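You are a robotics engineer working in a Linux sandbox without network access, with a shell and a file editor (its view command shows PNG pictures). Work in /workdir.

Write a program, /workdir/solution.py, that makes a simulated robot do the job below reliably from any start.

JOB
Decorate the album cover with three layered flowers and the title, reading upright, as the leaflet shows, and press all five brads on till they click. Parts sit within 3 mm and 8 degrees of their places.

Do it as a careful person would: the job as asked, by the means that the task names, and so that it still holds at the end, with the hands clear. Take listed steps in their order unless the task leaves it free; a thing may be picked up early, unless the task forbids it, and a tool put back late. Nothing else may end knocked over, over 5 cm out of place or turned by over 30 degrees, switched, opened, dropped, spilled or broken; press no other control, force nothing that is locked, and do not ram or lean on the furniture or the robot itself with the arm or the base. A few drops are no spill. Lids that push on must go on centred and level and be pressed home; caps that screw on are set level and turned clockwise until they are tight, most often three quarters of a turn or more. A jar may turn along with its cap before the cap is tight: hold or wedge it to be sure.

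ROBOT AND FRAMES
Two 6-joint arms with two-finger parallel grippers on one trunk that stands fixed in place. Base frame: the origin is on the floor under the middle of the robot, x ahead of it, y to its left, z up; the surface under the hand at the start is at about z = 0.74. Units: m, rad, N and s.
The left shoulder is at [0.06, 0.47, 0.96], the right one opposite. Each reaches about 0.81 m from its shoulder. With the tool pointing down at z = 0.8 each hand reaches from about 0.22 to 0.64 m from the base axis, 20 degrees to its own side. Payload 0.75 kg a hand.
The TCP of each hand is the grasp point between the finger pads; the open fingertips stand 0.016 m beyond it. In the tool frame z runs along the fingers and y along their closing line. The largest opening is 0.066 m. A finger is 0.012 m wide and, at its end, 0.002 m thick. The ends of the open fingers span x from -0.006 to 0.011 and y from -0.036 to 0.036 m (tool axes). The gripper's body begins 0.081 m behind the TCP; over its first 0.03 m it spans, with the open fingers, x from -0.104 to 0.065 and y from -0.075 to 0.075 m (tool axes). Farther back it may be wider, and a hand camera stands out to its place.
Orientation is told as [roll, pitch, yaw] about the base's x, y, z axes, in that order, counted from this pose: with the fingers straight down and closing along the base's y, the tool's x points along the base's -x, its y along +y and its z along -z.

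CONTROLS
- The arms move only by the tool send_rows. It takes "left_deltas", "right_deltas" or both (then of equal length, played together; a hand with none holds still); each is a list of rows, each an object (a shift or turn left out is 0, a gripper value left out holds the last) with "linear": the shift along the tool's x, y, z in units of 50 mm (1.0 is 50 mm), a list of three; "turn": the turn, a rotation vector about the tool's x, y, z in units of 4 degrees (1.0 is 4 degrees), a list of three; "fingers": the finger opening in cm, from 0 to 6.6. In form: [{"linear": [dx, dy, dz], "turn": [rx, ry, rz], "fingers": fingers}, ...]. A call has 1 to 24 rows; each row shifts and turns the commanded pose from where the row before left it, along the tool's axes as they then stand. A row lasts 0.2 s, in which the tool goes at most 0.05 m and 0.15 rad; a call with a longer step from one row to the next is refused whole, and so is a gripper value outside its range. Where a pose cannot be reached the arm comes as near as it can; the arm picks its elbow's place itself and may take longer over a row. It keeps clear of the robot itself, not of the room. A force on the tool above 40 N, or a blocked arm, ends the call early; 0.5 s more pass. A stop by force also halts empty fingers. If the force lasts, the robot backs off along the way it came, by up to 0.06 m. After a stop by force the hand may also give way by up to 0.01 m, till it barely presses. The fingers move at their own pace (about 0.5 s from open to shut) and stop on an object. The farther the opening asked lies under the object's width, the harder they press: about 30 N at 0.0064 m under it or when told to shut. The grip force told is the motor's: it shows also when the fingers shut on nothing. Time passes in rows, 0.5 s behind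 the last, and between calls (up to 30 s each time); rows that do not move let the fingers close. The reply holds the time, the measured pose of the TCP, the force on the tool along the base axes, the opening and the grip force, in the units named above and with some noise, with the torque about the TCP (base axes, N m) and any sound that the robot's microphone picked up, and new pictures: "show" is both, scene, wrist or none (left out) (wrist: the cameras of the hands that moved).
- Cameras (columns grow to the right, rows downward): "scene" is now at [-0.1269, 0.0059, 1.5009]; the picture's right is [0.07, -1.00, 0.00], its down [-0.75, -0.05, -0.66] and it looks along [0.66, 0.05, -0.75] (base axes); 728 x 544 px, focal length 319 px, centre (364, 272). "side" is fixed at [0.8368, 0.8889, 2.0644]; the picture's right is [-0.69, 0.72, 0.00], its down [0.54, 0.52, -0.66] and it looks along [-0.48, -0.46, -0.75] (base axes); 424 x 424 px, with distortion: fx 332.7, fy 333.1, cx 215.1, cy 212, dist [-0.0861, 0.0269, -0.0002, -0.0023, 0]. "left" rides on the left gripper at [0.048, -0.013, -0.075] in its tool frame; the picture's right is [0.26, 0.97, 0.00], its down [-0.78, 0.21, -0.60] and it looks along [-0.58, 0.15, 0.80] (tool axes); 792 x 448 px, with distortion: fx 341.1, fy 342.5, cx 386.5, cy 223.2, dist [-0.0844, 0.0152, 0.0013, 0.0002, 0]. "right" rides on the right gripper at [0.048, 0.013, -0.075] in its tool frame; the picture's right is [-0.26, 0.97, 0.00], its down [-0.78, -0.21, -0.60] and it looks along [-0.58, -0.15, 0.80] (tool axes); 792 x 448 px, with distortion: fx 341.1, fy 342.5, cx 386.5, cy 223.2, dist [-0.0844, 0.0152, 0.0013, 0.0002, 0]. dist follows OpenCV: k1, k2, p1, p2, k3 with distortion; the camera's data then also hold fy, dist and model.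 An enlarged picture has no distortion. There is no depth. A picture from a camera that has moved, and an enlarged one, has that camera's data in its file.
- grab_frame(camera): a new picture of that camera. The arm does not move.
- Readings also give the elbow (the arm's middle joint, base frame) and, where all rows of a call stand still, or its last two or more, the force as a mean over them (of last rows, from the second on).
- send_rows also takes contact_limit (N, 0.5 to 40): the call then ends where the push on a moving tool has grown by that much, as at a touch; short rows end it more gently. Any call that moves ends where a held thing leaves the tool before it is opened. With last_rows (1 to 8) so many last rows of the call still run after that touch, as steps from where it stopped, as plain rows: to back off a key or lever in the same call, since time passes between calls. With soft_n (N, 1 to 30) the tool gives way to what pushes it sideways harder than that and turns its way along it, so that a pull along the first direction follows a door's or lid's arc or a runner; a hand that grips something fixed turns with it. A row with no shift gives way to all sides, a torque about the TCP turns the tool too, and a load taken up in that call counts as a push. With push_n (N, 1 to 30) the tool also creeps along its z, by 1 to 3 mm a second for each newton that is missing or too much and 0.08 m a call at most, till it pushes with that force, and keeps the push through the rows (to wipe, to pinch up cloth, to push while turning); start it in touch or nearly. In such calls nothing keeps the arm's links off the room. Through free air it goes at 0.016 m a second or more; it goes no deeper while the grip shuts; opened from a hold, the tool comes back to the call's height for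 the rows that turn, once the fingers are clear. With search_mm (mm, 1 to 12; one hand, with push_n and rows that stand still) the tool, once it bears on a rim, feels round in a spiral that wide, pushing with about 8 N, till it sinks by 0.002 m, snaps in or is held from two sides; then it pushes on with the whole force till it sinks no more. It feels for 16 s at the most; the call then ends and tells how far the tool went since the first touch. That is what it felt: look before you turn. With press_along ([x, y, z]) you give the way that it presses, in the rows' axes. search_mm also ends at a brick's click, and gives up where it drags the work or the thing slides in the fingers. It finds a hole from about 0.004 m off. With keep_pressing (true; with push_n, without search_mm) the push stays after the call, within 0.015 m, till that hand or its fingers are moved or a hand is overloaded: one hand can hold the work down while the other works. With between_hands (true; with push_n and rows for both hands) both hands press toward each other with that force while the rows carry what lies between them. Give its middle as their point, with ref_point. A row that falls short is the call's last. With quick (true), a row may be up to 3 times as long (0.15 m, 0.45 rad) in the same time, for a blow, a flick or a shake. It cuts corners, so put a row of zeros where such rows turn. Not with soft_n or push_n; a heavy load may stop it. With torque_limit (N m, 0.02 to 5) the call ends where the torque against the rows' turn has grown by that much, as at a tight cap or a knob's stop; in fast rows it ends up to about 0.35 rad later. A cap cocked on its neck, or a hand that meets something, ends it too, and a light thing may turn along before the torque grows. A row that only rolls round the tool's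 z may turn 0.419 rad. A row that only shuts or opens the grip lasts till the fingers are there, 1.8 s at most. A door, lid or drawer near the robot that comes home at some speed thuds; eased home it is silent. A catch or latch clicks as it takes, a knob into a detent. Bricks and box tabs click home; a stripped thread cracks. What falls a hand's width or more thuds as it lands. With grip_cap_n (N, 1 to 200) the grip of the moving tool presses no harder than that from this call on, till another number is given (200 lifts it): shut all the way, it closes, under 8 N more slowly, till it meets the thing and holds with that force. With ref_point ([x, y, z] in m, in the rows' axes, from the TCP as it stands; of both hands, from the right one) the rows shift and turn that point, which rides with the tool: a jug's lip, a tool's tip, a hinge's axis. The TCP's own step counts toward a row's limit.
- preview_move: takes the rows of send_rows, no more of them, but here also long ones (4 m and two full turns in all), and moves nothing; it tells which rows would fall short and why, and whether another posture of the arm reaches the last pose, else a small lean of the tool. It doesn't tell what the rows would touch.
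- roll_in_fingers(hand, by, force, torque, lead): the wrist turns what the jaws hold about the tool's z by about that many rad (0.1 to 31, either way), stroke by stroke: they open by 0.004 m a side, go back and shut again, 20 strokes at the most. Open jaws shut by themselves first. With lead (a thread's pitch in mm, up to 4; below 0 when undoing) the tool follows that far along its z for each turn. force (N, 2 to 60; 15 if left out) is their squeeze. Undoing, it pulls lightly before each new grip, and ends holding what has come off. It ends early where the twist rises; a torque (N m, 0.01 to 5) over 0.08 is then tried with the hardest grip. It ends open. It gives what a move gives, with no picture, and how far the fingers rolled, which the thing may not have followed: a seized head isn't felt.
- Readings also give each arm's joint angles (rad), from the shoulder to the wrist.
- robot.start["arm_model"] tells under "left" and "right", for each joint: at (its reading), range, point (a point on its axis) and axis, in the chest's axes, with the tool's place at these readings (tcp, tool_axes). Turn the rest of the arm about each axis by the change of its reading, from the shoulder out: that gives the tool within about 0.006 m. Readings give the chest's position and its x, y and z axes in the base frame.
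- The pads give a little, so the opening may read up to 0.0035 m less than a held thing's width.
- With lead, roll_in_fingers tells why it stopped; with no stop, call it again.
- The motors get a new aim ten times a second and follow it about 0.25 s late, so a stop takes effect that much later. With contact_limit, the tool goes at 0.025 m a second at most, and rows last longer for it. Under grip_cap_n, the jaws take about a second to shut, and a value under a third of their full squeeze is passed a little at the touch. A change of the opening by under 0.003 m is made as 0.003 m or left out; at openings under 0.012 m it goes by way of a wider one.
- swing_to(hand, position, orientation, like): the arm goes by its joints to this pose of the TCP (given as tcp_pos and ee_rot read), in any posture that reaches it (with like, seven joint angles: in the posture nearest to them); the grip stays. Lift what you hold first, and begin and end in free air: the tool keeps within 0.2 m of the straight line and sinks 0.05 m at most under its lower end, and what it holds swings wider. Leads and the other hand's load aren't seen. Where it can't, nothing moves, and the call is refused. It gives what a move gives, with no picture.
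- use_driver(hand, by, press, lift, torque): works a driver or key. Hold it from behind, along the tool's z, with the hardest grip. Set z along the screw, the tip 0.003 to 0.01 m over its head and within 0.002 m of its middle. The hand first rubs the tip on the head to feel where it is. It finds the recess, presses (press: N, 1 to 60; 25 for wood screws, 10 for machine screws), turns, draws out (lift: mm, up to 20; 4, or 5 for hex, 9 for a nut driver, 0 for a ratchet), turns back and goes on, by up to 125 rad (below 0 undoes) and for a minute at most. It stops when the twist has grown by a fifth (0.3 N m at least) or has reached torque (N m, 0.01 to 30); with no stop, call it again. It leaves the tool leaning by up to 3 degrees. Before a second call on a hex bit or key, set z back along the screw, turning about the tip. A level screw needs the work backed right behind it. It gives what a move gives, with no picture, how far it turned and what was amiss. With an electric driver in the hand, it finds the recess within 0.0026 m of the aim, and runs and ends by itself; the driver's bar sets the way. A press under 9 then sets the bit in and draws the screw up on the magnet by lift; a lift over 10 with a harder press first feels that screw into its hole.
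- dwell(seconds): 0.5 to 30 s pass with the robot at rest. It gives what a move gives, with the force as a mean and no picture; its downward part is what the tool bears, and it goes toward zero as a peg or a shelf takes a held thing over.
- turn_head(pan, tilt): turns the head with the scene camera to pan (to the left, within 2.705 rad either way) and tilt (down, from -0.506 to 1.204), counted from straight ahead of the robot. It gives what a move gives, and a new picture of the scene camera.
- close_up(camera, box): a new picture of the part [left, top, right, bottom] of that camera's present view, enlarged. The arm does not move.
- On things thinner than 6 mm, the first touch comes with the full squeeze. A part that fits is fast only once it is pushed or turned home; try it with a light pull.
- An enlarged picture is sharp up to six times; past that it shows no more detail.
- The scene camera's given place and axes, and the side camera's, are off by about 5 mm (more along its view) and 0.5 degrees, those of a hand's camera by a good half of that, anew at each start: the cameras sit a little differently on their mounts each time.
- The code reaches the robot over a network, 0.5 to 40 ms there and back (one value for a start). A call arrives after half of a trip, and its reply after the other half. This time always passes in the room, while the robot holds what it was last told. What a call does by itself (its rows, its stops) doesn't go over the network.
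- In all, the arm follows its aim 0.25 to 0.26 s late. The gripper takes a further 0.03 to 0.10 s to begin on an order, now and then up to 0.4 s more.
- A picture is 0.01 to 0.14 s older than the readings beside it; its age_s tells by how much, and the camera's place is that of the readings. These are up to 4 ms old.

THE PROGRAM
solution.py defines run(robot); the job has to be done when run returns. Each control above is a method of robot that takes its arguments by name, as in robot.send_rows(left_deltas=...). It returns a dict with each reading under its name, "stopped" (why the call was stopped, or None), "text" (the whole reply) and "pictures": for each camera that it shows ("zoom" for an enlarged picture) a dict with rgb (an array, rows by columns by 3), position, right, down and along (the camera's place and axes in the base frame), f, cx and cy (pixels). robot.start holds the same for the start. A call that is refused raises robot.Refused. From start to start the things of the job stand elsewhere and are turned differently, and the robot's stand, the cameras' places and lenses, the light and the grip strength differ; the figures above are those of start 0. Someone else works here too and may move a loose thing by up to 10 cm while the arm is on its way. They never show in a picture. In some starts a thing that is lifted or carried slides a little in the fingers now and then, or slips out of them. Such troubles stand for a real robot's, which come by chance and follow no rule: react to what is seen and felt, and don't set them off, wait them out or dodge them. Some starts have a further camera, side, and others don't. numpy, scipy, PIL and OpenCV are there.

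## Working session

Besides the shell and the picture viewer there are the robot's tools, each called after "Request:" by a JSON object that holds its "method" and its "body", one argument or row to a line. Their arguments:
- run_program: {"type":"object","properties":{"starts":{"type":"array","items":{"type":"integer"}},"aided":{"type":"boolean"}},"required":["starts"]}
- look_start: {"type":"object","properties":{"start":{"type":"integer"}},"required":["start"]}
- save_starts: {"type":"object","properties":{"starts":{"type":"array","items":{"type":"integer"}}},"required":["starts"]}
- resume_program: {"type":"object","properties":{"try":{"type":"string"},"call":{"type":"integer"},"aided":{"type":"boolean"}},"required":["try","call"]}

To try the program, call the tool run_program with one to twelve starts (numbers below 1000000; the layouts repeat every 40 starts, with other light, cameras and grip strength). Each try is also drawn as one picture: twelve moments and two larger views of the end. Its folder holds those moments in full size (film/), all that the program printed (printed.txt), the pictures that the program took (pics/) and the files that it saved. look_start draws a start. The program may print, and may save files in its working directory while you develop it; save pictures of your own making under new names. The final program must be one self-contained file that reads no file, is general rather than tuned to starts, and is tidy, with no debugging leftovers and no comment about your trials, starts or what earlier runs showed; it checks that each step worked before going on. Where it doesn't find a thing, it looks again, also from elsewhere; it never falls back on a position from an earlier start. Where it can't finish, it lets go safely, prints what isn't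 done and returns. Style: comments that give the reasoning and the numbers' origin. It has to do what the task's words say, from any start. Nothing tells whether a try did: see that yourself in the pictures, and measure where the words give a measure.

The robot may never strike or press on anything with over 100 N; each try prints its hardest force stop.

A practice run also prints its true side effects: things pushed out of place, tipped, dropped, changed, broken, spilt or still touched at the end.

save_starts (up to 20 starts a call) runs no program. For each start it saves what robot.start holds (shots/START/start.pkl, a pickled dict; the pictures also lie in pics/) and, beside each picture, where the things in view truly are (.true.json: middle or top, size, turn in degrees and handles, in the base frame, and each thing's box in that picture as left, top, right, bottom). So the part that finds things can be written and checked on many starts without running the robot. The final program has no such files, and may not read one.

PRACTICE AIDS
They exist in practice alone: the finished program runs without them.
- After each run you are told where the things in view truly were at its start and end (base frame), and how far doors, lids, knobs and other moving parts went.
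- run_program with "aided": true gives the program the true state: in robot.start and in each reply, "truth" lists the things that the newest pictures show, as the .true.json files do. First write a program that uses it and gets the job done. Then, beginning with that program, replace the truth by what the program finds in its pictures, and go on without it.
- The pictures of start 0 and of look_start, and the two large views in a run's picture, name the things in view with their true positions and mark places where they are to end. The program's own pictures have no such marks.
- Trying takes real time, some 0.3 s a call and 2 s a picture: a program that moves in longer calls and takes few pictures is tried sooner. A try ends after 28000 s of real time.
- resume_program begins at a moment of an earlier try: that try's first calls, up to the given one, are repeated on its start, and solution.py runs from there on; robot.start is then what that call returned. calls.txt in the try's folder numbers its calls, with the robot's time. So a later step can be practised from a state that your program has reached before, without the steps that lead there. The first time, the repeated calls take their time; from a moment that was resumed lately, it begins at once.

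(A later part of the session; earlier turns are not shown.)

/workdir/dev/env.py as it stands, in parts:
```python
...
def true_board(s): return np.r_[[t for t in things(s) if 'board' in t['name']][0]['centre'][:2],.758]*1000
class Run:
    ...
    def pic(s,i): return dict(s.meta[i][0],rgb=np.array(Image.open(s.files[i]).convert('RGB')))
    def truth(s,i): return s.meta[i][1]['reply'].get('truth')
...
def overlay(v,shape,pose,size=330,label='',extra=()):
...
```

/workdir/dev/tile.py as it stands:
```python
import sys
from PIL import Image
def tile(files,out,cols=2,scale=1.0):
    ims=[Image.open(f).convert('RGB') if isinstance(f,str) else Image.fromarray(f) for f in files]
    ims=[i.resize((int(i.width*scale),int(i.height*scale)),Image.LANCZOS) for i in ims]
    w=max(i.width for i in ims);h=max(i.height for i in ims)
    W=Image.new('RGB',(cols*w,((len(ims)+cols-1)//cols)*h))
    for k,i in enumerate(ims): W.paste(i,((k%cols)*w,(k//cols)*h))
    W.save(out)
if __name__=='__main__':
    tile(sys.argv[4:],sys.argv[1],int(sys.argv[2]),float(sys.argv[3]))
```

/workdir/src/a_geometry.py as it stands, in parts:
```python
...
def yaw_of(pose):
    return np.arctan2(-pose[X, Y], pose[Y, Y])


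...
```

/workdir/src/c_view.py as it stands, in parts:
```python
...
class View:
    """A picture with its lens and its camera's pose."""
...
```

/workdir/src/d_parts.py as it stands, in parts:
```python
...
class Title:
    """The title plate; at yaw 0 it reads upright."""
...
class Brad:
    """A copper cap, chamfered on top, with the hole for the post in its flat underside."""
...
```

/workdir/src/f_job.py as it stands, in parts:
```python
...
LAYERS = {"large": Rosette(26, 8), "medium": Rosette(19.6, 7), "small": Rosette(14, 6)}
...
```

Request:
{"method": "run_program", "body": {
  "starts": [1,19,12,9],
  "aided": true
}}

```text
start 1: the program ran to its end; ended at 38 s after 15 calls; force stops 0; side effects: none; picture: runs/012_start1/film.png
truly, at the start (base frame, m): large paper rosette middle [0.545, 0.245, 0.772], turned -90.0 degrees; large paper rosette middle [0.365, 0.245, 0.772], turned -90.0 degrees; large paper rosette middle [0.455, 0.245, 0.772], turned -90.0 degrees; medium paper rosette middle [0.365, 0.155, 0.772], turned -90.0 degrees; medium paper rosette middle [0.455, 0.155, 0.772], turned -90.0 degrees; medium paper rosette middle [0.545, 0.155, 0.772], turned -90.0 degrees; small paper rosette middle [0.455, -0.27, 0.772], turned -90.0 degrees; small paper rosette middle [0.545, -0.27, 0.772], turned -90.0 degrees; small paper rosette middle [0.365, -0.27, 0.772], turned -90.0 degrees; title plate middle [0.35, -0.02, 0.77], turned -90.0 degrees; copper brad middle [0.401, -0.182, 0.763], turned 8.0 degrees; copper brad middle [0.592, -0.284, 0.763], turned -34.0 degrees; copper brad middle [0.319, -0.119, 0.763], turned 26.0 degrees; copper brad middle [0.566, -0.246, 0.763], turned 0.0 degrees; copper brad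 middle [0.377, -0.105, 0.763], turned -166.0 degrees; cover project board middle [0.465, -0.02, 0.757], turned -90.0 degrees
truly, at the end (base frame, m): large paper rosette middle [0.545, 0.245, 0.772], turned -90.0 degrees; large paper rosette middle [0.365, 0.245, 0.772], turned -90.0 degrees; large paper rosette middle [0.455, 0.245, 0.772], turned -90.0 degrees; medium paper rosette middle [0.365, 0.155, 0.772], turned -90.0 degrees; medium paper rosette middle [0.455, 0.155, 0.772], turned -90.0 degrees; medium paper rosette middle [0.545, 0.155, 0.772], turned -90.0 degrees; small paper rosette middle [0.455, -0.27, 0.772], turned -90.0 degrees; small paper rosette middle [0.545, -0.27, 0.772], turned -90.0 degrees; small paper rosette middle [0.365, -0.27, 0.772], turned -90.0 degrees; title plate middle [0.35, -0.02, 0.77], turned -90.0 degrees; copper brad middle [0.401, -0.182, 0.763], turned 8.0 degrees; copper brad middle [0.592, -0.284, 0.763], turned -34.0 degrees; copper brad middle [0.319, -0.119, 0.763], turned 26.0 degrees; copper brad middle [0.566, -0.246, 0.763], turned 0.0 degrees; copper brad middle [0.377, -0.105, 0.763], turned -166.0 degrees; cover project board middle [0.465, -0.02, 0.757], turned -90.0 degrees
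Traceback (most recent call last):
  File "solution.py", line 1249, in run
    try: _run(r)
         ~~~~^^^
  File "solution.py", line 1213, in run
    Job(robot).work()
    ~~~~~~~~~~~~~~~^^
  File "solution.py", line 1207, in work
    arm, held, target = self.pick(part)
                        ~~~~~~~~~^^^^^^
  File "solution.py", line 1139, in pick
    raise Trouble(f"the {part.name} is no longer where it was seen")
<run_path>.Trouble: the large yellow rosette is no longer where it was seen

real 68 cpu 15 {'swing_to': [2, 6], 'grab_frame+pic': [1, 2], 'close_up+pic': [6, 5], 'send_rows': [4, 25], 'send_rows+pic': [2, 5]}

start 19: the program ran to its end; ended at 109 s after 83 calls; force stops 0; side effects: petals large3 is still touched; picture: runs/012_start19/film.png
truly, at the start (base frame, m): large paper rosette middle [0.495, 0.245, 0.772], turned -90.0 degrees; large paper rosette middle [0.315, 0.245, 0.772], turned -90.0 degrees; large paper rosette middle [0.405, 0.245, 0.772], turned -90.0 degrees; medium paper rosette middle [0.315, 0.155, 0.772], turned -90.0 degrees; medium paper rosette middle [0.405, 0.155, 0.772], turned -90.0 degrees; medium paper rosette middle [0.495, 0.155, 0.772], turned -90.0 degrees; small paper rosette middle [0.405, -0.27, 0.772], turned -90.0 degrees; small paper rosette middle [0.495, -0.27, 0.772], turned -90.0 degrees; small paper rosette middle [0.315, -0.27, 0.772], turned -90.0 degrees; title plate middle [0.3, -0.02, 0.77], turned -90.0 degrees; copper brad middle [0.376, -0.162, 0.763], turned 44.0 degrees; copper brad middle [0.286, -0.169, 0.763], turned -79.0 degrees; copper brad middle [0.444, -0.16, 0.763], turned -48.0 degrees; copper brad middle [0.287, -0.283, 0.763], turned -9.0 degrees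; copper brad middle [0.292, -0.211, 0.763], turned 60.0 degrees; cover project board middle [0.415, -0.02, 0.757], turned -90.0 degrees
truly, at the end (base frame, m): large paper rosette middle [0.495, 0.245, 0.772], turned -90.0 degrees; large paper rosette middle [0.505, 0.024, 0.763], turned -90.0 degrees; large paper rosette middle [0.512, -0.048, 0.772], turned -91.0 degrees; medium paper rosette middle [0.315, 0.155, 0.772], turned -90.0 degrees; medium paper rosette middle [0.405, 0.155, 0.772], turned -90.0 degrees; medium paper rosette middle [0.495, 0.155, 0.772], turned -90.0 degrees; small paper rosette middle [0.405, -0.27, 0.772], turned -90.0 degrees; small paper rosette middle [0.495, -0.27, 0.772], turned -90.0 degrees; small paper rosette middle [0.315, -0.27, 0.772], turned -90.0 degrees; title plate middle [0.3, -0.02, 0.77], turned -90.0 degrees; copper brad middle [0.376, -0.162, 0.763], turned 44.0 degrees; copper brad middle [0.286, -0.169, 0.763], turned -79.0 degrees; copper brad middle [0.444, -0.16, 0.763], turned -48.0 degrees; copper brad middle [0.287, -0.283, 0.763], turned -9.0 degrees; copper brad middle [0.292, -0.211, 0.763], turned 60.0 degrees; fern album cover middle [0.455, -0.02, 0.769], turned -90.0 degrees
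Traceback (most recent call last):
  File "solution.py", line 1249, in run
    try: _run(r)
         ~~~~^^^
  File "solution.py", line 1213, in run
    Job(robot).work()
    ~~~~~~~~~~~~~~~^^
  File "solution.py", line 1208, in work
    self.put_on_post(arm, part, held, target)
    ~~~~~~~~~~~~~~~~^^^^^^^^^^^^^^^^^^^^^^^^^
  File "solution.py", line 1171, in put_on_post
    arm.settle(at_height(target, part.tip + half - 0.5) @ inv(held), 0.5, 1.2, 0.012 if isinstance(part.shape, Title) else 0.03,
    ~~~~~~~~~~^^^^^^^^^^^^^^^^^^^^^^^^^^^^^^^^^^^^^^^^^^^^^^^^^^^^^^^^^^^^^^^^^^^^^^^^^^^^^^^^^^^^^^^^^^^^^^^^^^^^^^^^^^^^^^^^^^
  File "solution.py", line 328, in settle
    raise Trouble(f"the {self.hand} hand does not come to rest where it should")
<run_path>.Trouble: the left hand does not come to rest where it should

real 175 cpu 20 {'swing_to': [2, 6], 'grab_frame+pic': [1, 1], 'close_up+pic': [6, 5], 'send_rows': [63, 104], 'send_rows+pic': [11, 27]}

start 12: the program ran to its end; ended at 281 s after 224 calls; force stops 0; side effects: petals small2 is still touched; picture: runs/012_start12/film.png
truly, at the start (base frame, m): large paper rosette middle [0.545, 0.195, 0.772], turned -90.0 degrees; large paper rosette middle [0.365, 0.195, 0.772], turned -90.0 degrees; large paper rosette middle [0.455, 0.195, 0.772], turned -90.0 degrees; medium paper rosette middle [0.365, 0.105, 0.772], turned -90.0 degrees; medium paper rosette middle [0.455, 0.105, 0.772], turned -90.0 degrees; medium paper rosette middle [0.545, 0.105, 0.772], turned -90.0 degrees; small paper rosette middle [0.455, -0.32, 0.772], turned -90.0 degrees; small paper rosette middle [0.545, -0.32, 0.772], turned -90.0 degrees; small paper rosette middle [0.365, -0.32, 0.772], turned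 -90.0 degrees; title plate middle [0.35, -0.07, 0.77], turned -90.0 degrees; copper brad middle [0.368, -0.18, 0.763], turned -158.0 degrees; copper brad middle [0.581, -0.215, 0.763], turned 20.0 degrees; copper brad middle [0.302, -0.278, 0.763], turned 166.0 degrees; copper brad middle [0.439, -0.216, 0.763], turned -32.0 degrees; copper brad middle [0.597, -0.261, 0.763], turned -39.0 degrees; cover project board middle [0.465, -0.07, 0.757], turned -90.0 degrees
truly, at the end (base frame, m): large paper rosette middle [0.45, -0.011, 0.763], turned -64.0 degrees; large paper rosette middle [0.555, -0.025, 0.763], turned -90.0 degrees; large paper rosette middle [0.501, -0.094, 0.763], turned -149.0 degrees; medium paper rosette middle [0.449, -0.011, 0.768], turned -91.0 degrees; medium paper rosette middle [0.555, -0.025, 0.768], turned -90.0 degrees; medium paper rosette middle [0.345, 0.029, 0.76], turned -60.0 degrees; small paper rosette middle [0.455, -0.32, 0.772], turned -90.0 degrees; small paper rosette middle [0.554, -0.022, 0.788], turned -94.0 degrees; small paper rosette middle [0.365, -0.32, 0.772], turned -90.0 degrees; title plate middle [0.35, -0.07, 0.77], turned -90.0 degrees; copper brad middle [0.581, -0.215, 0.763], turned 20.0 degrees; copper brad middle [0.302, -0.278, 0.763], turned 166.0 degrees; copper brad middle [0.439, -0.216, 0.763], turned -32.0 degrees; copper brad middle [0.597, -0.261, 0.763], turned -39.0 degrees; fern album cover middle [0.505, -0.069, 0.769], turned -90.0 degrees; cover project board middle [0.465, -0.07, 0.757], turned -90.0 degrees
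Traceback (most recent call last):
  File "solution.py", line 1249, in run
    try: _run(r)
         ~~~~^^^
  File "solution.py", line 1213, in run
    Job(robot).work()
    ~~~~~~~~~~~~~~~^^
  File "solution.py", line 1208, in work
    self.put_on_post(arm, part, held, target)
    ~~~~~~~~~~~~~~~~^^^^^^^^^^^^^^^^^^^^^^^^^
  File "solution.py", line 1171, in put_on_post
    arm.settle(at_height(target, part.tip + half - 0.5) @ inv(held), 0.5, 1.2, 0.012 if isinstance(part.shape, Title) else 0.03,
    ~~~~~~~~~~^^^^^^^^^^^^^^^^^^^^^^^^^^^^^^^^^^^^^^^^^^^^^^^^^^^^^^^^^^^^^^^^^^^^^^^^^^^^^^^^^^^^^^^^^^^^^^^^^^^^^^^^^^^^^^^^^^
  File "solution.py", line 328, in settle
    raise Trouble(f"the {self.hand} hand does not come to rest where it should")
<run_path>.Trouble: the right hand does not come to rest where it should

real 457 cpu 41 {'swing_to': [3, 8], 'grab_frame+pic': [1, 2], 'close_up+pic': [6, 5], 'send_rows': [172, 293], 'send_rows+pic': [42, 97]}

start 9: the program ran to its end; ended at 7 s after 9 calls; force stops 0; side effects: none; picture: runs/012_start9/film.png
truly, at the start (base frame, m): large paper rosette middle [0.495, 0.295, 0.772], turned -90.0 degrees; large paper rosette middle [0.315, 0.295, 0.772], turned -90.0 degrees; large paper rosette middle [0.405, 0.295, 0.772], turned -90.0 degrees; medium paper rosette middle [0.315, 0.205, 0.772], turned -90.0 degrees; medium paper rosette middle [0.405, 0.205, 0.772], turned -90.0 degrees; medium paper rosette middle [0.495, 0.205, 0.772], turned -90.0 degrees; small paper rosette middle [0.405, -0.22, 0.772], turned -90.0 degrees; small paper rosette middle [0.495, -0.22, 0.772], turned -90.0 degrees; small paper rosette middle [0.315, -0.22, 0.772], turned -90.0 degrees; title plate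 middle [0.3, 0.03, 0.77], turned -90.0 degrees; copper brad middle [0.386, -0.139, 0.763], turned -98.0 degrees; copper brad middle [0.308, -0.185, 0.763], turned -56.0 degrees; copper brad middle [0.36, -0.189, 0.763], turned -163.0 degrees; copper brad middle [0.282, -0.217, 0.763], turned -117.0 degrees; copper brad middle [0.407, -0.104, 0.763], turned 106.0 degrees; cover project board middle [0.415, 0.03, 0.757], turned -90.0 degrees
truly, at the end (base frame, m): large paper rosette middle [0.495, 0.295, 0.772], turned -90.0 degrees; large paper rosette middle [0.315, 0.295, 0.772], turned -90.0 degrees; large paper rosette middle [0.405, 0.295, 0.772], turned -90.0 degrees; medium paper rosette middle [0.315, 0.205, 0.772], turned -90.0 degrees; medium paper rosette middle [0.405, 0.205, 0.772], turned -90.0 degrees; medium paper rosette middle [0.495, 0.205, 0.772], turned -90.0 degrees; small paper rosette middle [0.405, -0.22, 0.772], turned -90.0 degrees; small paper rosette middle [0.495, -0.22, 0.772], turned -90.0 degrees; small paper rosette middle [0.315, -0.22, 0.772], turned -90.0 degrees; title plate middle [0.3, 0.03, 0.77], turned -90.0 degrees; copper brad middle [0.386, -0.139, 0.763], turned -98.0 degrees; copper brad middle [0.308, -0.185, 0.763], turned -56.0 degrees; copper brad middle [0.407, -0.104, 0.763], turned 106.0 degrees; cloth middle [0.624, 0.533, 0.746], its own corners [[0.486, 0.635, 0.743], [0.485, 0.428, 0.745], [0.775, 0.453, 0.741], [0.762, 0.591, 0.741]], 59% lying open
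Traceback (most recent call last):
  File "solution.py", line 1249, in run
    try: _run(r)
         ~~~~^^^
  File "solution.py", line 1213, in run
    Job(robot).work()
    ~~~~~~~~~~~~~~~^^
  File "solution.py", line 1207, in work
    arm, held, target = self.pick(part)
                        ~~~~~~~~~^^^^^^
  File "solution.py", line 1132, in pick
    move = next_move(part, self.arms, self.blocks(part))
  File "solution.py", line 981, in next_move
    start = Station(part.shape, part.pose, arms, blocks)
  File "solution.py", line 907, in __init__
    self.overturned = int(round(1 - pose[Z, Z]))            # in quarter turns
                                    ~~~~^^^^^^
TypeError: 'NoneType' object is not subscriptable

real 37 cpu 13 {'swing_to': [2, 6], 'grab_frame+pic': [1, 2], 'close_up+pic': [6, 5]}
```

```bash
cd /workdir && cat >> dev/env.py <<'E'
def shape_of(name): return Brad() if 'brad' in name else Title() if 'title' in name else LAYERS[name.split()[0]]
def ht(T): return round(np.degrees(np.arctan2(T[0,1],-T[1,1]))),round(np.degrees(np.arcsin(T[2,0])))
def P(T): return np.r_[T[:3,3],np.degrees(yaw_of(T))].round(1)
E
cat > dev/tl.py <<'E'
# timeline: python dev/tl.py 012_start19 [from to] [-f] [-p]
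from env import *
r=Run(sys.argv[1]); nums=[int(a) for a in sys.argv[2:] if a[0]!='-']; lo,hi=(nums+[0,99999][len(nums):]); ims=[]
np.set_printoptions(precision=1)
for d in r.log:
    if not lo<=d['call']<=hi: continue
    t=d['tag']; c=d['call']
    if t=='follow' and '-f' in sys.argv: print(c,d['who'][-1][:6],d['n'],d['pose'][:3,3],'step',((d['goal']-d['q0'])*1e3).round().astype(int),'miss',((d['q']-d['goal'])*1e3).round().astype(int),'lag',((d['aim']-d['q'])*1e3).round().astype(int),'w',round(d['width'],1))
    elif t=='call':
        tx=d['reply']['text']; ex=[l for l in tx.split('\n') if any(k in l.lower() for k in('sound','click','thud','stop','short','heard','slid','left the'))]
        if ex: print(c,'  TEXT',' | '.join(ex)[:260])
    elif t=='move': print(c,'MOVE',d['name'],round(d['cost'],1),d['hand'],d['take'][:3,3],ht(d['take']),d['put'][:3,3],ht(d['put']))
    elif t=='survey': print(c,'SURVEY',[(n,None if p is None else P(p).tolist()) for n,p,_ in d['parts']],d['pics'])
    elif t not in('follow','start'):
        s=''
        for k,v in d.items():
            if k in('tag','call','npic','name','cam','place'): continue
            if k=='free': s+=f' free z{v[0][2,3]:.1f} q{v[1]:.2f}'
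            elif np.shape(v)==(4,4): s+=f' {k}{P(v)}'
            elif isinstance(v,float): s+=f' {k} {v:.2f}'
            else: s+=f' {k} {v}'
        if 'place' in d and 'pose' in d: s+=f" off{(d['pose']-d['place'])[:3,3]}"
        if 'pic' in d and r.truth(d['pic']) and 'pose' in d:
            e=min([e for e in r.truth(d['pic']) if 'centre' in e and d['name'].split()[0] in e['name']],key=lambda e:norm(np.array(e['centre'])*1000-true_board(r.start)-d['pose'][:3,3]),default=None)
            if e: s+=f" TRUE{np.array(e['centre'])*1000-true_board(r.start)} {e.get('yaw',0)+90} t{e.get('tilt')}"
        print(c,t,s)
        if '-p' in sys.argv and 'pic' in d and 'pose' in d: ims.append(overlay(View(r.pic(d['pic']),d['cam']),shape_of(d['name']),d['pose'],300,f'{c} {t}'))
if ims: tile(ims[:20],'view/a.png',5)
E
python dev/tl.py 012_start19 -f -p
```

```text
9 SURVEY [('large yellow rosette', [-100.3, 265.1, 14.5, 0.8]), ('large red rosette', [-10.1, 265.2, 14.5, 0.1]), ('large white rosette', [80.7, 265.6, 14.5, -0.6]), ('medium orange rosette', [-10.0, 175.2, 14.5, -0.2]), ('medium pink rosette', [79.9, 175.1, 14.5, -0.2]), ('medium brown rosette', [-99.9, 175.2, 14.5, -0.2]), ('small white rosette', [79.9, -250.0, 14.5, -1.5]), ('small yellow rosette', [-100.0, -250.2, 14.5, -1.3]), ('small teal rosette', [-10.2, -250.0, 14.5, 1.3]), ('title', [-115.2, 0.1, 12.0, -0.0]), ('brad 1', [29.1, -140.1, 5.0, -0.0]), ('brad 2', [-38.7, -142.2, 5.0, -0.0]), ('brad 3', [-127.8, -263.2, 5.0, -0.0]), ('brad 4', [-123.0, -191.0, 5.0, -0.0]), ('brad 5', [-129.0, -149.0, 5.0, -0.0])] [1, 2, 3, 4, 5, 6]
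9 MOVE large yellow rosette 4.5 left [-100.3  267.3   11.3] (-89, 25) [90.1 47.4  4.2] (-90, 25)
10 travel 12 [ 0.1 41.1 73.9] step [ 904  877 -704 -478 -419  340] miss [-1  0  3 -1 -1  7] lag [  4  -4 -16  -1  -4  -3] w 66.1
14 travel 28 [-99.1 268.2  49.8] step [-538 -395  760 1294  -42 3665] miss [ -1  -6  -2 -15   2  14] lag [ -2   2   6  17  -7 -10] w 60.9
15 found  pic 8 pose[-100.2  265.2   14.5   -0. ] quality 0.80 TRUE[-100.  265.   14.] 0.0 t0
16 line 2 [-99.2 268.1  27.2] step [  -1   82   15  151  -68 -174] miss [ -1  -7  -2 -18   3  14] lag [ -2   3   6  20  -8 -18] w 57.1
17 line 5 [-100.1  267.9   12.9] step [  1  50   4  89 -30 -94] miss [ -3   0   1   4   1 -10] lag [ 6 -4  3 -2 -6  6] w 57.1
18 settle 1 [-99.1 267.5  12. ] step [ 15   0   0 -19 -21  34] miss [ -2  -1   1   8  -1 -11] lag [  5 -25  -6 -10  -4  15] w 57.1
19 settle 1 [-99.5 267.9  11.7] step [  5   0   0 -13  -3  19] miss [-3  0 -1 -1  2 -3] lag [  7 -26  -3  -4  -7  11] w 57.1
20 settle 1 [-99.6 268.   11.7] step [0 0 0 2 4 0] miss [ 0  0  0 -4 -4  3] lag [  1 -26  -5   6   5  -3] w 57.1
21 settle 1 [-101.1  268.5   11.1] step [ 4  0  0 -4 -3  9] miss [ -1   0   1 -10   1   8] lag [  6 -26  -6   5  -7   1] w 57.1
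22 settle 1 [-100.8  267.7   11.4] step [  0   0   0  16  -2 -15] miss [  1   0  -1 -11   2  10] lag [  0 -26  -4  15  -8 -14] w 57.1
23 gripped  pic 9 pose[-99.2 264.8  14.5   0.1] quality 0.81 free z13.8 q0.82 before[-100.8  267.7   11.4   90.2] toe[-99.1 266.3  11.3  89.9] take[-100.2  267.4   11.3   90. ] width 48.70 TRUE[-99. 265.  14.] 0.0 t1
24 sink 4 [-95.3 263.7  22.7] step [  0 -21   0   0   0   0] miss [  1 -16   2  -9   3   5] lag [  0 -32  -7  11  -5  -6] w 48.7
25 line 2 [-92.4 262.3  53.5] step [   0  -84  -11 -142   61  160] miss [  1 -15  -3  -4  -1  11] lag [  1 -33 -10   2   4  -4] w 48.7
26 travel 12 [86.9 47.4 45.8] step [  184   781 -1412  -436   512   717] miss [ 3 -6 19  1 -7 -2] lag [  3   2 -32  -2  10   8] w 48.7
27 held  pic 10 pose[85.4 45.7 48.5 -0.6] quality 0.79 free z48.3 q0.76 change [ 0.   0.1 -0.   0.  -0.  -0. ] width 48.70 off[-4.8  0.6 43. ] TRUE[85. 46. 48.] 0.0 t1
28 line 4 [89.9 47.6 25.9] step [ -6  38  -8  14 -35 -13] miss [-1  1  3  2  0 -7] lag [ -2  -5 -16   4  -6   0] w 48.7
29 held  pic 11 pose[89.8 46.2 29.  -0.2] quality 0.84 free z28.9 q0.84 change [ 0. -0.  0. -0.  0.  0.] width 48.70 off[-0.3  1.1 23.5] TRUE[90. 46. 29.] 0.0 t1
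30 settle 1 [88.7 45.9 22.5] step [  2   0   7   2 -21   2] miss [1 0 6 3 0 2] lag [  4 -26  -2   3  -7   5] w 48.7
31 settle 1 [91.5 47.  22.7] step [ -8   0   0  22  -2 -23] miss [ -3   0   4   3  -4 -11] lag [  0 -26 -10   2  -2   3] w 48.7
32 settle 1 [90.1 46.3 22.9] step [  8   0 -12 -30   9  35] miss [ 2 -1  7 -3 -5  3] lag [  3 -25 -20   2   8   2] w 48.7
33 settle 1 [91.2 45.3 24.1] step [ -5   0   0  19   0 -19] miss [ 1  2 -4 -4  1  2] lag [ -3 -28  -3   8  -1  -5] w 48.7
34 settle 1 [91.3 46.2 23.7] step [ 0  0  0 -3  3  4] miss [-1 -1  4  2 -5 -9] lag [  2 -25 -11  -2  10  13] w 48.7
35 settle 1 [90.4 46.7 23.6] step [0 0 0 3 1 4] miss [ 0  0 -1 -3  5  9] lag [  1 -26  -6   8   2  -1] w 48.7
36 settle 1 [91.5 46.  24. ] step [ 0  0  0  3 -4 -9] miss [ 0  1 -2 -2  0 -1] lag [  1 -27  -5   8  -5  -3] w 48.7
37 settle 1 [90.1 46.5 24. ] step [0 0 0 2 2 1] miss [ 0 -1  2 -1  2 10] lag [  1 -25  -9   7   3  -6] w 48.7
38 settle 1 [91.4 45.4 24.8] step [  0   0   0   1  -5 -10] miss [ 0  0 -2 -1  0 -2] lag [  0 -26  -5   7  -4  -1] w 48.7
39 sink 4 [88.9 46.8 15.5] step [ 0 14  0  0  0  0] miss [ 0  0  2  4 -1 -6] lag [ 1 -4 -9 -2  1  5] w 48.7
39 sunk  above[91.3 43.9 28.1 -0. ] pose[88.8 45.4 18.7 -0.2] tip 24.50 off[-1.3  0.2 13.2]
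40 held  pic 12 pose[89.2 45.5 18.4 -0.3] quality 0.77 free z18.3 q0.76 change [-0.  0. -0.  0.  0. -0.] width 48.70 off[-0.9  0.3 12.9] TRUE[89. 45. 18.] 0.0 t0
41 line 5 [90.8 45.5  5.7] step [  2  20 -10  -8 -10   5] miss [ 2  3 -4 -2 -3  0] lag [  2  -7 -12   1  -2   1] w 48.7
43 sink 4 [91.6 44.7 10.7] step [  0 -13   0   0   0   0] miss [ 0  5 -2  0  4  0] lag [  1 -53  -6   2  -5  -1] w 59.7
44 line 2 [91.5 45.6 47.2] step [  0 -59 -15 -18  68  32] miss [ 0 -3  9 -2 -7  4] lag [  1 -45 -25   1  11  -4] w 59.7
45 placed  pic 13 pose[90.2 44.5  5.5 -0.3] quality 0.69 free z4.6 q0.67 off[ 0.1 -0.6  0. ] TRUE[90. 44.  5.] 0.0 t0
45 MOVE large red rosette 6.7 left [-10.1 265.8  11.3] (-90, 40) [ 95.2 -54.3   4.2] (-90, 40)
46 travel 10 [ -6.8 266.3  52.4] step [ -440  -532  1163   717  -222 -1134] miss [-4 -8 -6 -4  4  1] lag [  1 -40   7  10  -9  -4] w 59.7
47 found  pic 14 pose[-10.  265.3  14.5   0.7] quality 0.73 TRUE[-10. 265.  14.] 0.0 t0
48 line 2 [ -9.6 266.   27. ] step [  5  74  10  80 -40 -92] miss [-1 -5  2  2 -1 -3] lag [ 5  1  0  4 -4  0] w 56.8
49 line 5 [ -7.1 264.4  15.2] step [  1  42  -4  33 -13 -44] miss [ 0 -1 -9 -2  5  3] lag [  3  -3  -7   8 -10  -6] w 56.8
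50 settle 1 [ -8.9 265.4  11.2] step [  9   0   0 -34 -17  37] miss [ 2  1  0  7 -6 -7] lag [  2 -27  -8  -8   1   8] w 56.8
51 settle 1 [ -9.9 266.2  11.4] step [-2  0  0 -6  7  6] miss [ 0  0 -1 -4  0  5] lag [ -2 -26  -6   0   4  -2] w 56.8
52 gripped  pic 15 pose[-10.2 265.5  14.5   1. ] quality 0.78 free z13.8 q0.79 before[ -9.9 266.2  11.4  90.5] toe[-10.1 266.7  11.3  90.5] take[-10.  265.8  11.3  90.7] width 48.70 TRUE[-10. 265.  14.] 0.0 t0
53 sink 4 [ -5.1 264.6  22.1] step [  0 -18   0   0   0   0] miss [ 1 -9  0  6  0 -8] lag [  0 -39  -7  -4   1   7] w 48.7
54 line 2 [ -3.6 264.2  53.1] step [  0 -73   0 -72  33  98] miss [  0 -14   0  -4   1  -1] lag [  0 -34 -11   2   3   2] w 48.7
55   TEXT left hand out of reach, approached as far as the arm can: row 14 (row 14: joint 2 at its end (1 is at the shoulder); short by 0.01 m and 0.0 rad)
55 travel 15 [106.  -30.7  59.3] step [  487   961 -1897  -542   408  1233] miss [ -44 -145  258   56  -69 -143] lag [  48  125 -242  -54   59  135] w 48.7
56 held  pic 16 pose[105.6 -30.8  63.5  -1.6] quality 0.86 free z62.9 q0.87 change [ 0.  0. -0. -0.  0. -0.] width 48.70 off[10.5 24.1 58. ] TRUE[105. -32.  63.] -3.0 t1
57 line 8 [106.8 -29.8  42.3] step [  45  176 -248  -44   36  119] miss [ -46 -168  298   69  -94 -166] lag [  49  149 -282  -66   78  157] w 48.7
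58 held  pic 17 pose[106.3 -30.9  43.5  -1.4] quality 0.86 free z42.8 q0.87 change [-0.  0.  0.  0. -0.  0.] width 48.70 off[11.1 24.  38. ] TRUE[106. -32.  43.] -2.0 t1
59 settle 1 [106.  -28.9  35.2] step [  47  127 -214  -63   48  146] miss [ -46 -123  222   62  -55 -145] lag [  50  119 -238  -64   59  146] w 48.7
60 settle 1 [103.2 -30.5  32.3] step [  46  121 -217  -62   54  144] miss [ -41 -122  227   62  -60 -144] lag [  50  124 -249  -68   67  151] w 48.7
61 settle 1 [102.9 -30.5  32.1] step [  41  119 -222  -61   58  143] miss [ -40 -119  222   59  -58 -140] lag [  49  127 -249  -65   65  151] w 48.7
62 settle 1 [102.6 -30.5  29.4] step [  40  120 -222  -59   58  140] miss [ -40 -119  231   61  -67 -147] lag [  49  133 -261  -67   74  157] w 48.7
63   TEXT left hand out of reach, approached as far as the arm can: row 1 (row 1: joint 2 at its end (1 is at the shoulder); short by 0.005 m and 0.017 rad)
63 settle 1 [102.5 -30.4  29.2] step [  39  116 -225  -61   64  146] miss [ -39 -114  220   58  -61 -143] lag [  48  134 -250  -64   68  154] w 48.7
64 settle 1 [ 99.9 -29.   21.5] step [  39  116 -223  -58   63  144] miss [ -39 -115  248   69  -74 -147] lag [  48  141 -278  -75   81  157] w 48.7
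65 settle 1 [ 99.5 -28.5  19.9] step [  39  106 -229  -67   66  143] miss [ -39 -108  238   68  -71 -140] lag [  48  140 -268  -74   78  151] w 48.7
66 settle 1 [ 97.8 -26.7  12.2] step [  38  105 -232  -67   68  139] miss [ -39 -101  248   72  -78 -152] lag [  48  139 -278  -78   85  162] w 49.0
67 settle 1 [ 97.2 -26.1  10.8] step [  39   93 -233  -71   71  148] miss [ -39  -92  234   71  -69 -151] lag [  48  132 -264  -77   76  162] w 48.7
68 settle 1 [ 97.1 -25.9  10.7] step [  39   91 -232  -70   68  151] miss [ -39  -91  231   68  -67 -149] lag [  48  131 -261  -74   74  159] w 48.7
69 settle 1 [ 97.  -25.9  10.4] step [  39   91 -232  -68   68  148] miss [ -39  -91  233   68  -69 -149] lag [  48  131 -263  -74   76  160] w 48.7
70 settle 1 [ 96.9 -25.9  10.4] step [  39   91 -232  -68   68  149] miss [ -39  -92  235   69  -69 -150] lag [  48  132 -265  -75   76  160] w 48.7
71 settle 1 [ 96.8 -25.8  10.2] step [  39   91 -233  -68   69  150] miss [ -39  -92  236   69  -70 -151] lag [  48  132 -266  -75   77  161] w 48.7
72 settle 1 [ 96.8 -25.8  10.1] step [  39   91 -234  -69   69  150] miss [ -39  -91  234   69  -69 -150] lag [  48  131 -264  -75   76  161] w 48.7
73 settle 1 [ 96.7 -25.8   9.9] step [  39   91 -234  -69   69  150] miss [ -38  -91  235   69  -70 -151] lag [  47  131 -265  -75   77  162] w 48.7
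74 settle 1 [ 96.6 -25.7   9.8] step [  38   91 -234  -69   69  151] miss [ -38  -92  237   70  -71 -152] lag [  47  132 -267  -76   78  162] w 48.7
75 settle 1 [ 96.5 -25.6   9.7] step [  38   91 -235  -70   70  152] miss [ -38  -90  233   69  -68 -149] lag [  47  130 -263  -75   75  159] w 48.7
76 settle 1 [ 96.6 -25.6   9.7] step [  38   91 -234  -69   69  149] miss [ -38  -94  241   70  -74 -152] lag [  47  134 -271  -76   81  162] w 48.7
77 settle 1 [ 96.6 -25.7   9.8] step [  38   92 -237  -70   72  151] miss [ -38  -91  234   70  -70 -151] lag [  47  131 -264  -76   77  161] w 48.7
78 settle 1 [ 96.6 -25.7   9.9] step [  38   91 -236  -70   71  151] miss [ -38  -92  236   70  -71 -151] lag [  47  132 -266  -76   78  161] w 48.7
79 settle 1 [ 96.7 -25.7   9.9] step [  38   92 -236  -70   71  151] miss [ -38  -91  235   70  -70 -151] lag [  47  131 -265  -76   77  161] w 48.7
80 settle 1 [ 96.7 -25.7  10. ] step [  38   91 -236  -70   71  151] miss [ -38  -92  236   70  -70 -151] lag [  47  132 -266  -76   77  161] w 48.7
81 settle 1 [ 96.8 -25.7  10. ] step [  38   92 -236  -70   70  151] miss [ -39  -91  234   69  -70 -150] lag [  48  131 -264  -75   77  161] w 48.7
82 settle 1 [ 96.8 -25.7  10.1] step [  39   91 -235  -69   70  150] miss [ -39  -92  235   69  -70 -150] lag [  48  132 -265  -75   77  161] w 48.7
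83 settle 1 [ 96.8 -25.7  10.1] step [  39   92 -235  -69   70  150] miss [ -39  -92  235   69  -70 -150] lag [  48  132 -265  -75   77  161] w 48.7
```

View /workdir/view/a.png

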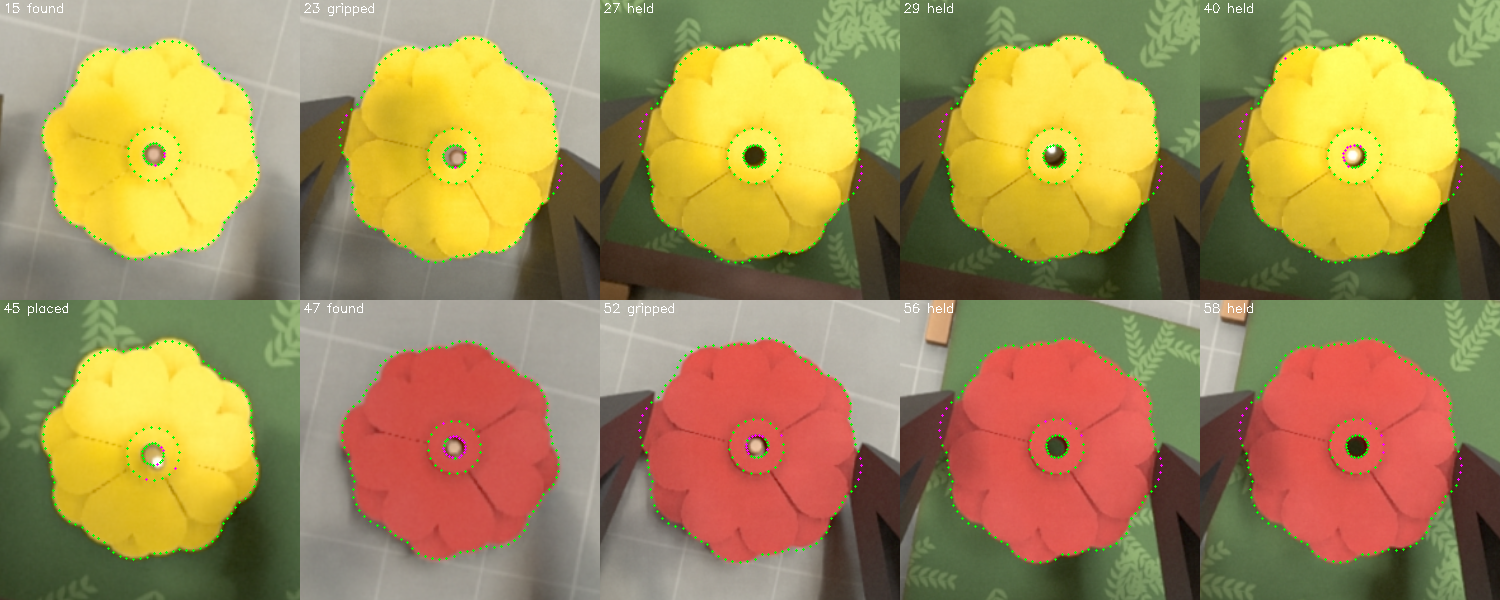

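```bash
cd /workdir && python dev/tl.py 012_start12 | cut -c1-250 | sed 's/change \[[^]]*\]//'; python dev/tl.py 012_start1; python dev/tl.py 012_start9
```

```text
9 SURVEY [('large yellow rosette', [-100.3, 265.1, 14.5, 0.4]), ('large red rosette', [-10.0, 265.3, 14.5, 0.1]), ('large white rosette', [80.7, 265.6, 14.5, -0.8]), ('medium orange rosette', [-10.0, 175.2, 14.5, -0.2]), ('medium pink rosette', [79.7
9 MOVE large yellow rosette 7.2 left [-101.4  265.4   11.3] (-18, 35) [89.2 45.4  4.2] (-18, 35)
13 found  pic 8 pose[-100.2  265.2   14.5    0.4] quality 0.82 TRUE[-100.  265.   14.] 0.0 t0
18 gripped  pic 9 pose[-100.3  264.3   14.5   -0.6] quality 0.84 free z14.4 q0.84 before[-101.8  265.    11.   161.7] toe[-101.8  264.9   11.   161.6] take[-101.2  265.5   11.3  162.4] width 48.60 TRUE[-100.  264.   14.] 0.0 t0
22 held  pic 10 pose[89.3 47.4 44.6  1.2] quality 0.78 free z45.1 q0.81  width 48.60 off[-1.   2.3 39.1] TRUE[89. 47. 44.] 1.0 t1
24 held  pic 11 pose[89.5 46.9 24.6 -0.6] quality 0.75 free z25.1 q0.76  width 48.60 off[-0.7  1.8 19.1] TRUE[89. 47. 24.] -1.0 t1
26 sunk  above[90.6 44.2 26.5  0.3] pose[89.2 45.5 15.6  0.2] tip 24.50 off[-1.1  0.4 10.1]
27 held  pic 12 pose[89.7 45.5 15.4  0.4] quality 0.73 free z16.0 q0.73  width 48.60 off[-0.5  0.4  9.9] TRUE[89. 46. 15.] 0.0 t1
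32 placed  pic 13 pose[90.6 44.1  5.5  0.7] quality 0.68 free z4.5 q0.70 off[ 0.3 -0.9  0. ] TRUE[90. 45.  5.] 0.0 t0
32 MOVE large red rosette 8.9 left [-11.1 265.   11.3] (18, 35) [ 39.2 -29.3   4.2] (-42, 35)
34 found  pic 14 pose[-10.  265.3  14.5   0.8] quality 0.76 TRUE[-10. 265.  14.] 0.0 t0
40 gripped  pic 15 pose[ -9.  265.   14.5   0.2] quality 0.82 free z15.0 q0.83 before[ -11.3  264.9   11.8 -161.4] toe[ -10.6  264.7   12.3 -161.3] take[ -11.1  265.    11.3 -161.2] width 48.60 TRUE[ -9. 265.  15.] 0.0 t1
44 held  pic 16 pose[ 38.  -28.7  44.3 -59.8] quality 0.84 free z45.1 q0.85  width 48.60 off[-57.3  26.3  38.8] TRUE[ 38. -29.  45.] -60.0 t1
46 held  pic 17 pose[ 40.5 -28.8  30.2 -60.1] quality 0.86 free z30.8 q0.87  width 48.60 off[-54.8  26.2  24.7] TRUE[ 40. -29.  31.] -60.0 t1
50 sunk  above[ 40.3 -31.   28.5 -59.8] pose[ 37.5 -25.8  10.1 -59.5] tip 24.50 off[-57.8  29.2   4.6]
51 held  pic 18 pose[ 37.1 -25.    8.3 -59.5] quality 0.84 free z8.8 q0.85  width 48.60 off[-58.2  30.    2.8] TRUE[ 37. -25.   9.] -59.0 t1
55 placed  pic 19 pose[ 95.5 -55.    5.5   4.4] quality 0.00 free z3.7 q0.00 off[0.2 0.  0. ] TRUE[ 37. -24.   5.] -59.0 t0
55 MOVE large white rosette 3.7 left [ 78.6 266.3  11.3] (-19, 25) [-17.1  58.7   4.2] (-18, 25)
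57 found  pic 20 pose[ 80.1 265.3  14.5   0. ] quality 0.82 TRUE[ 80. 265.  14.] 0.0 t0
62 gripped  pic 21 pose[ 80.1 264.7  14.5  -0. ] quality 0.64 free z14.1 q0.64 before[ 78.4 265.4  11.8 162.1] toe[ 77.5 265.6  11.5 162. ] take[ 78.  266.   11.3 162. ] width 48.60 TRUE[ 80. 264.  14.] 0.0 t0
66 held  pic 22 pose[-16.4  59.5  47.9  -6.8] quality 0.29 free z43.3 q0.65  width 48.60 off[-1.5  1.5 42.4] TRUE[-17.  59.  43.] 0.0 t2
68 held  pic 23 pose[-16.   58.5  28.1 -19. ] quality 0.22 free z23.3 q0.64  width 48.60 off[-1.   0.4 22.6] TRUE[-16.  58.  24.] 7.0 t1
72 sunk  above[-14.3  57.7  27.    0.1] pose[-15.6  58.5  17.6   0.2] tip 24.50 off[-0.6  0.4 12.1]
73 held  pic 24 pose[-15.5  59.1  17.1 -11.7] quality 0.34 free z12.5 q0.71  width 48.60 off[-0.5  1.1 11.6] TRUE[-16.  58.  13.] 26.0 t1
78 placed  pic 25 pose[-15.1  58.1   5.5  25.1] quality 0.76 free z5.3 q0.77 off[-0.1  0.   0. ] TRUE[-16.  58.   5.] 26.0 t0
78 MOVE medium orange rosette 5.4 left [-11.1 175.5  11.3] (-18, 35) [89.2 45.4  7.3] (-18, 35)
80 found  pic 26 pose[ -9.8 174.8  14.5  -0.5] quality 0.79 TRUE[-10. 175.  14.] 0.0 t0
85 gripped  pic 27 pose[ -9.7 174.8  14.5  -0.6] quality 0.82 free z15.5 q0.83 before[-10.2 175.2  11.8 161.5] toe[-11.  175.2  12.  161.5] take[-10.8 175.1  11.3 161.5] width 36.90 TRUE[-10. 175.  15.] 0.0 t0
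89 held  pic 28 pose[88.9 44.4 47.5  0.7] quality 0.84 free z49.3 q0.88  width 36.90 off[-1.4 -0.7 37. ] TRUE[88. 45. 48.] 0.0 t1
91 held  pic 29 pose[89.6 46.  21.8  0. ] quality 0.54 free z23.2 q0.56  width 36.90 off[-0.6  0.9 11.3] TRUE[89. 46. 23.] -1.0 t0
94 sunk  above[90.9 44.7 28.4 -0.3] pose[89.9 45.6 20.6 -0.5] tip 24.50 off[-0.4  0.5 10.1]
95 held  pic 30 pose[89.8 45.6 21.6 -0.9] quality 0.56 free z23.4 q0.57  width 36.90 off[-0.5  0.5 11.1] TRUE[89. 46. 22.] -2.0 t1
100 placed  pic 31 pose[90.1 44.7 10.5 -2.3] quality 0.64 free z10.2 q0.60 off[-0.2 -0.4  0. ] TRUE[90. 45. 10.] 0.0 t0
100 MOVE medium pink rosette 6.8 left [ 77.6 174.4  11.3] (18, 25) [-121.5   98.3    1.2] (48, 25)
102 found  pic 32 pose[ 80.2 175.2  14.5   0.7] quality 0.78 TRUE[ 80. 175.  14.] 0.0 t0
106 gripped  pic 33 pose[ 80.2 174.4  14.5  -0.5] quality 0.62 free z16.3 q0.69 before[  78.2  173.8   11.7 -161.3] toe[  77.3  173.8   13.3 -161.3] take[  78.1  174.4   11.3 -161.3] width 36.90 TRUE[ 80. 174.  16.] 0.0 t0
110 held  pic 34 pose[-124.2  101.3   48.    30.4] quality 0.79 free z49.8 q0.89  width 36.90 off[-219.5  156.4   37.5] TRUE[-124.  101.   50.] 31.0 t1
112 held  pic 35 pose[-121.7  102.6   26.8   30.4] quality 0.79 free z28.5 q0.89  width 36.90 off[-217.   157.6   16.3] TRUE[-122.  103.   28.] 31.0 t1
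120 sunk  above[-119.3   99.2   26.8   30. ] pose[-120.9  101.3   18.    29.9] tip 24.50 off[-216.1  156.4    7.5]
121 held  pic 36 pose[-120.9  100.9   17.9   29.6] quality 0.78 free z19.7 q0.88  width 36.90 off[-216.2  155.9    7.4] TRUE[-121.  101.   19.] 30.0 t1
126 placed  pic 37 pose[ 96.4 -56.   10.5 -22.7] quality 0.00 free z10.5 q0.00 off[ 1.1 -1.   0. ] TRUE[90. 45. 10.] 0.0 t0
126 MOVE medium brown rosette 3.8 left [-102.   174.4   11.3] (18, 25) [-17.1  57.4   7.3] (18, 25)
128 found  pic 38 pose[-100.   175.    14.5   -0.6] quality 0.87 TRUE[-100.  175.   14.] 0.0 t0
139 gripped  pic 39 pose[-99.4 174.4  14.5  -2.2] quality 0.84 free z15.8 q0.88 before[-101.8  174.1   11.2 -163. ] toe[-101.   174.    11.8 -163.2] take[-102.2  174.4   11.3 -162.6] width 36.90 TRUE[-99. 174.  15.] -1.0 t0
143 held  pic 40 pose[-15.7  59.2  48.8   0.7] quality 0.80 free z50.5 q0.82  width 36.90 off[-0.8  1.2 38.3] TRUE[-16.  59.  49.] 1.0 t0
145 held  pic 41 pose[-16.5  61.2  25.3   0.7] quality 0.73 free z27.4 q0.74  width 36.90 off[-1.6  3.2 14.8] TRUE[-16.  61.  26.] 1.0 t1
170 sunk  above[-14.   57.3  27.9  -0.1] pose[-15.2  58.8  21.5  -0.2] tip 24.50 off[-0.3  0.7 11. ]
171 held  pic 42 pose[-15.2  58.8  21.2  -0.8] quality 0.82 free z22.3 q0.84  width 36.90 off[-0.2  0.7 10.7] TRUE[-15.  59.  21.] 0.0 t0
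176 placed  pic 43 pose[-15.3  58.1  10.5  -1. ] quality 0.79 free z11.1 q0.80 off[-0.4  0.   0. ] TRUE[-16.  59.  10.] -1.0 t0
176 MOVE small white rosette 4.1 right [  78.6 -251.8   11.3] (54, 25) [89.  43.3 12.3] (54, 25)
184 found  pic 45 pose[  80.2 -249.9   14.5   -2.6] quality 0.91 TRUE[  80. -250.   14.] 0.0 t0
193 gripped  pic 46 pose[  80.1 -249.6   14.5   -4.9] quality 0.89 free z15.7 q0.93 before[  79.1 -251.3   11.4 -129.1] toe[  78.2 -252.2   10.9 -129.2] take[  78.8 -251.6   11.3 -128.6] width 26.30 TRUE[  80. -250.   14.] 0.0 t0
197 held  pic 47 pose[90.6 43.7 49.6  9.1] quality 0.87 free z50.7 q0.91  width 26.30 off[ 0.3 -1.4 34.1] TRUE[90. 44. 49.] 4.0 t0
199 held  pic 48 pose[88.7 42.8 28.3  2.4] quality 0.85 free z29.6 q0.89  width 26.30 off[-1.6 -2.3 12.8] TRUE[88. 43. 28.] -3.0 t1
9 SURVEY [('large yellow rosette', [-100.4, 265.0, 14.5, 0.8]), ('large red rosette', [-9.9, 265.3, 14.5, 0.6]), ('large white rosette', [80.8, 265.6, 14.5, -1.0]), ('medium orange rosette', [-10.1, 175.3, 14.5, -0.3]), ('medium pink rosette', [79.8, 175.1, 14.5, 0.0]), ('medium brown rosette', [-99.9, 175.2, 14.5, -0.3]), ('small white rosette', [79.8, -250.0, 14.5, -0.7]), ('small yellow rosette', [-100.3, -250.0, 14.5, -5.0]), ('small teal rosette', [-10.3, -249.9, 14.5, 4.3]), ('title', [-115.2, 0.1, 12.0, 0.0]), ('brad 1', [-87.8, -84.9, 5.0, -0.0]), ('brad 2', [-145.9, -98.9, 5.0, -0.0]), ('brad 3', [101.3, -226.2, 5.0, -0.0]), ('brad 4', [-63.8, -162.1, 5.0, -0.0]), ('brad 5', [127.4, -264.3, 5.0, -0.0])] [1, 2, 3, 4, 5, 6]
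9 MOVE large yellow rosette 4.9 left [-100.4  266.7   11.3] (-89, 30) [90.3 46.6  4.2] (-90, 30)
9 SURVEY [('large yellow rosette', None), ('large red rosette', [-10.0, 265.4, 14.5, 0.8]), ('large white rosette', [80.8, 265.6, 14.5, -0.7]), ('medium orange rosette', [-10.1, 175.2, 14.5, -0.2]), ('medium pink rosette', [80.0, 175.1, 14.5, -0.4]), ('medium brown rosette', [-100.0, 175.2, 14.5, -0.4]), ('small white rosette', [79.9, -250.0, 14.5, -0.9]), ('small yellow rosette', None), ('small teal rosette', [-10.0, -250.0, 14.5, 1.7]), ('title', [-115.2, 0.1, 12.0, -0.0]), ('brad 1', [-28.3, -169.1, 5.0, -0.0]), ('brad 2', [-7.5, -134.0, 5.0, -0.0]), ('brad 3', [-106.7, -215.1, 5.0, -0.0]), ('brad 4', [-54.7, -219.1, 5.0, -0.0]), ('brad 5', [-133.0, -247.1, 5.0, -0.0])] [1, 2, 3, 4, 5, 6]
```

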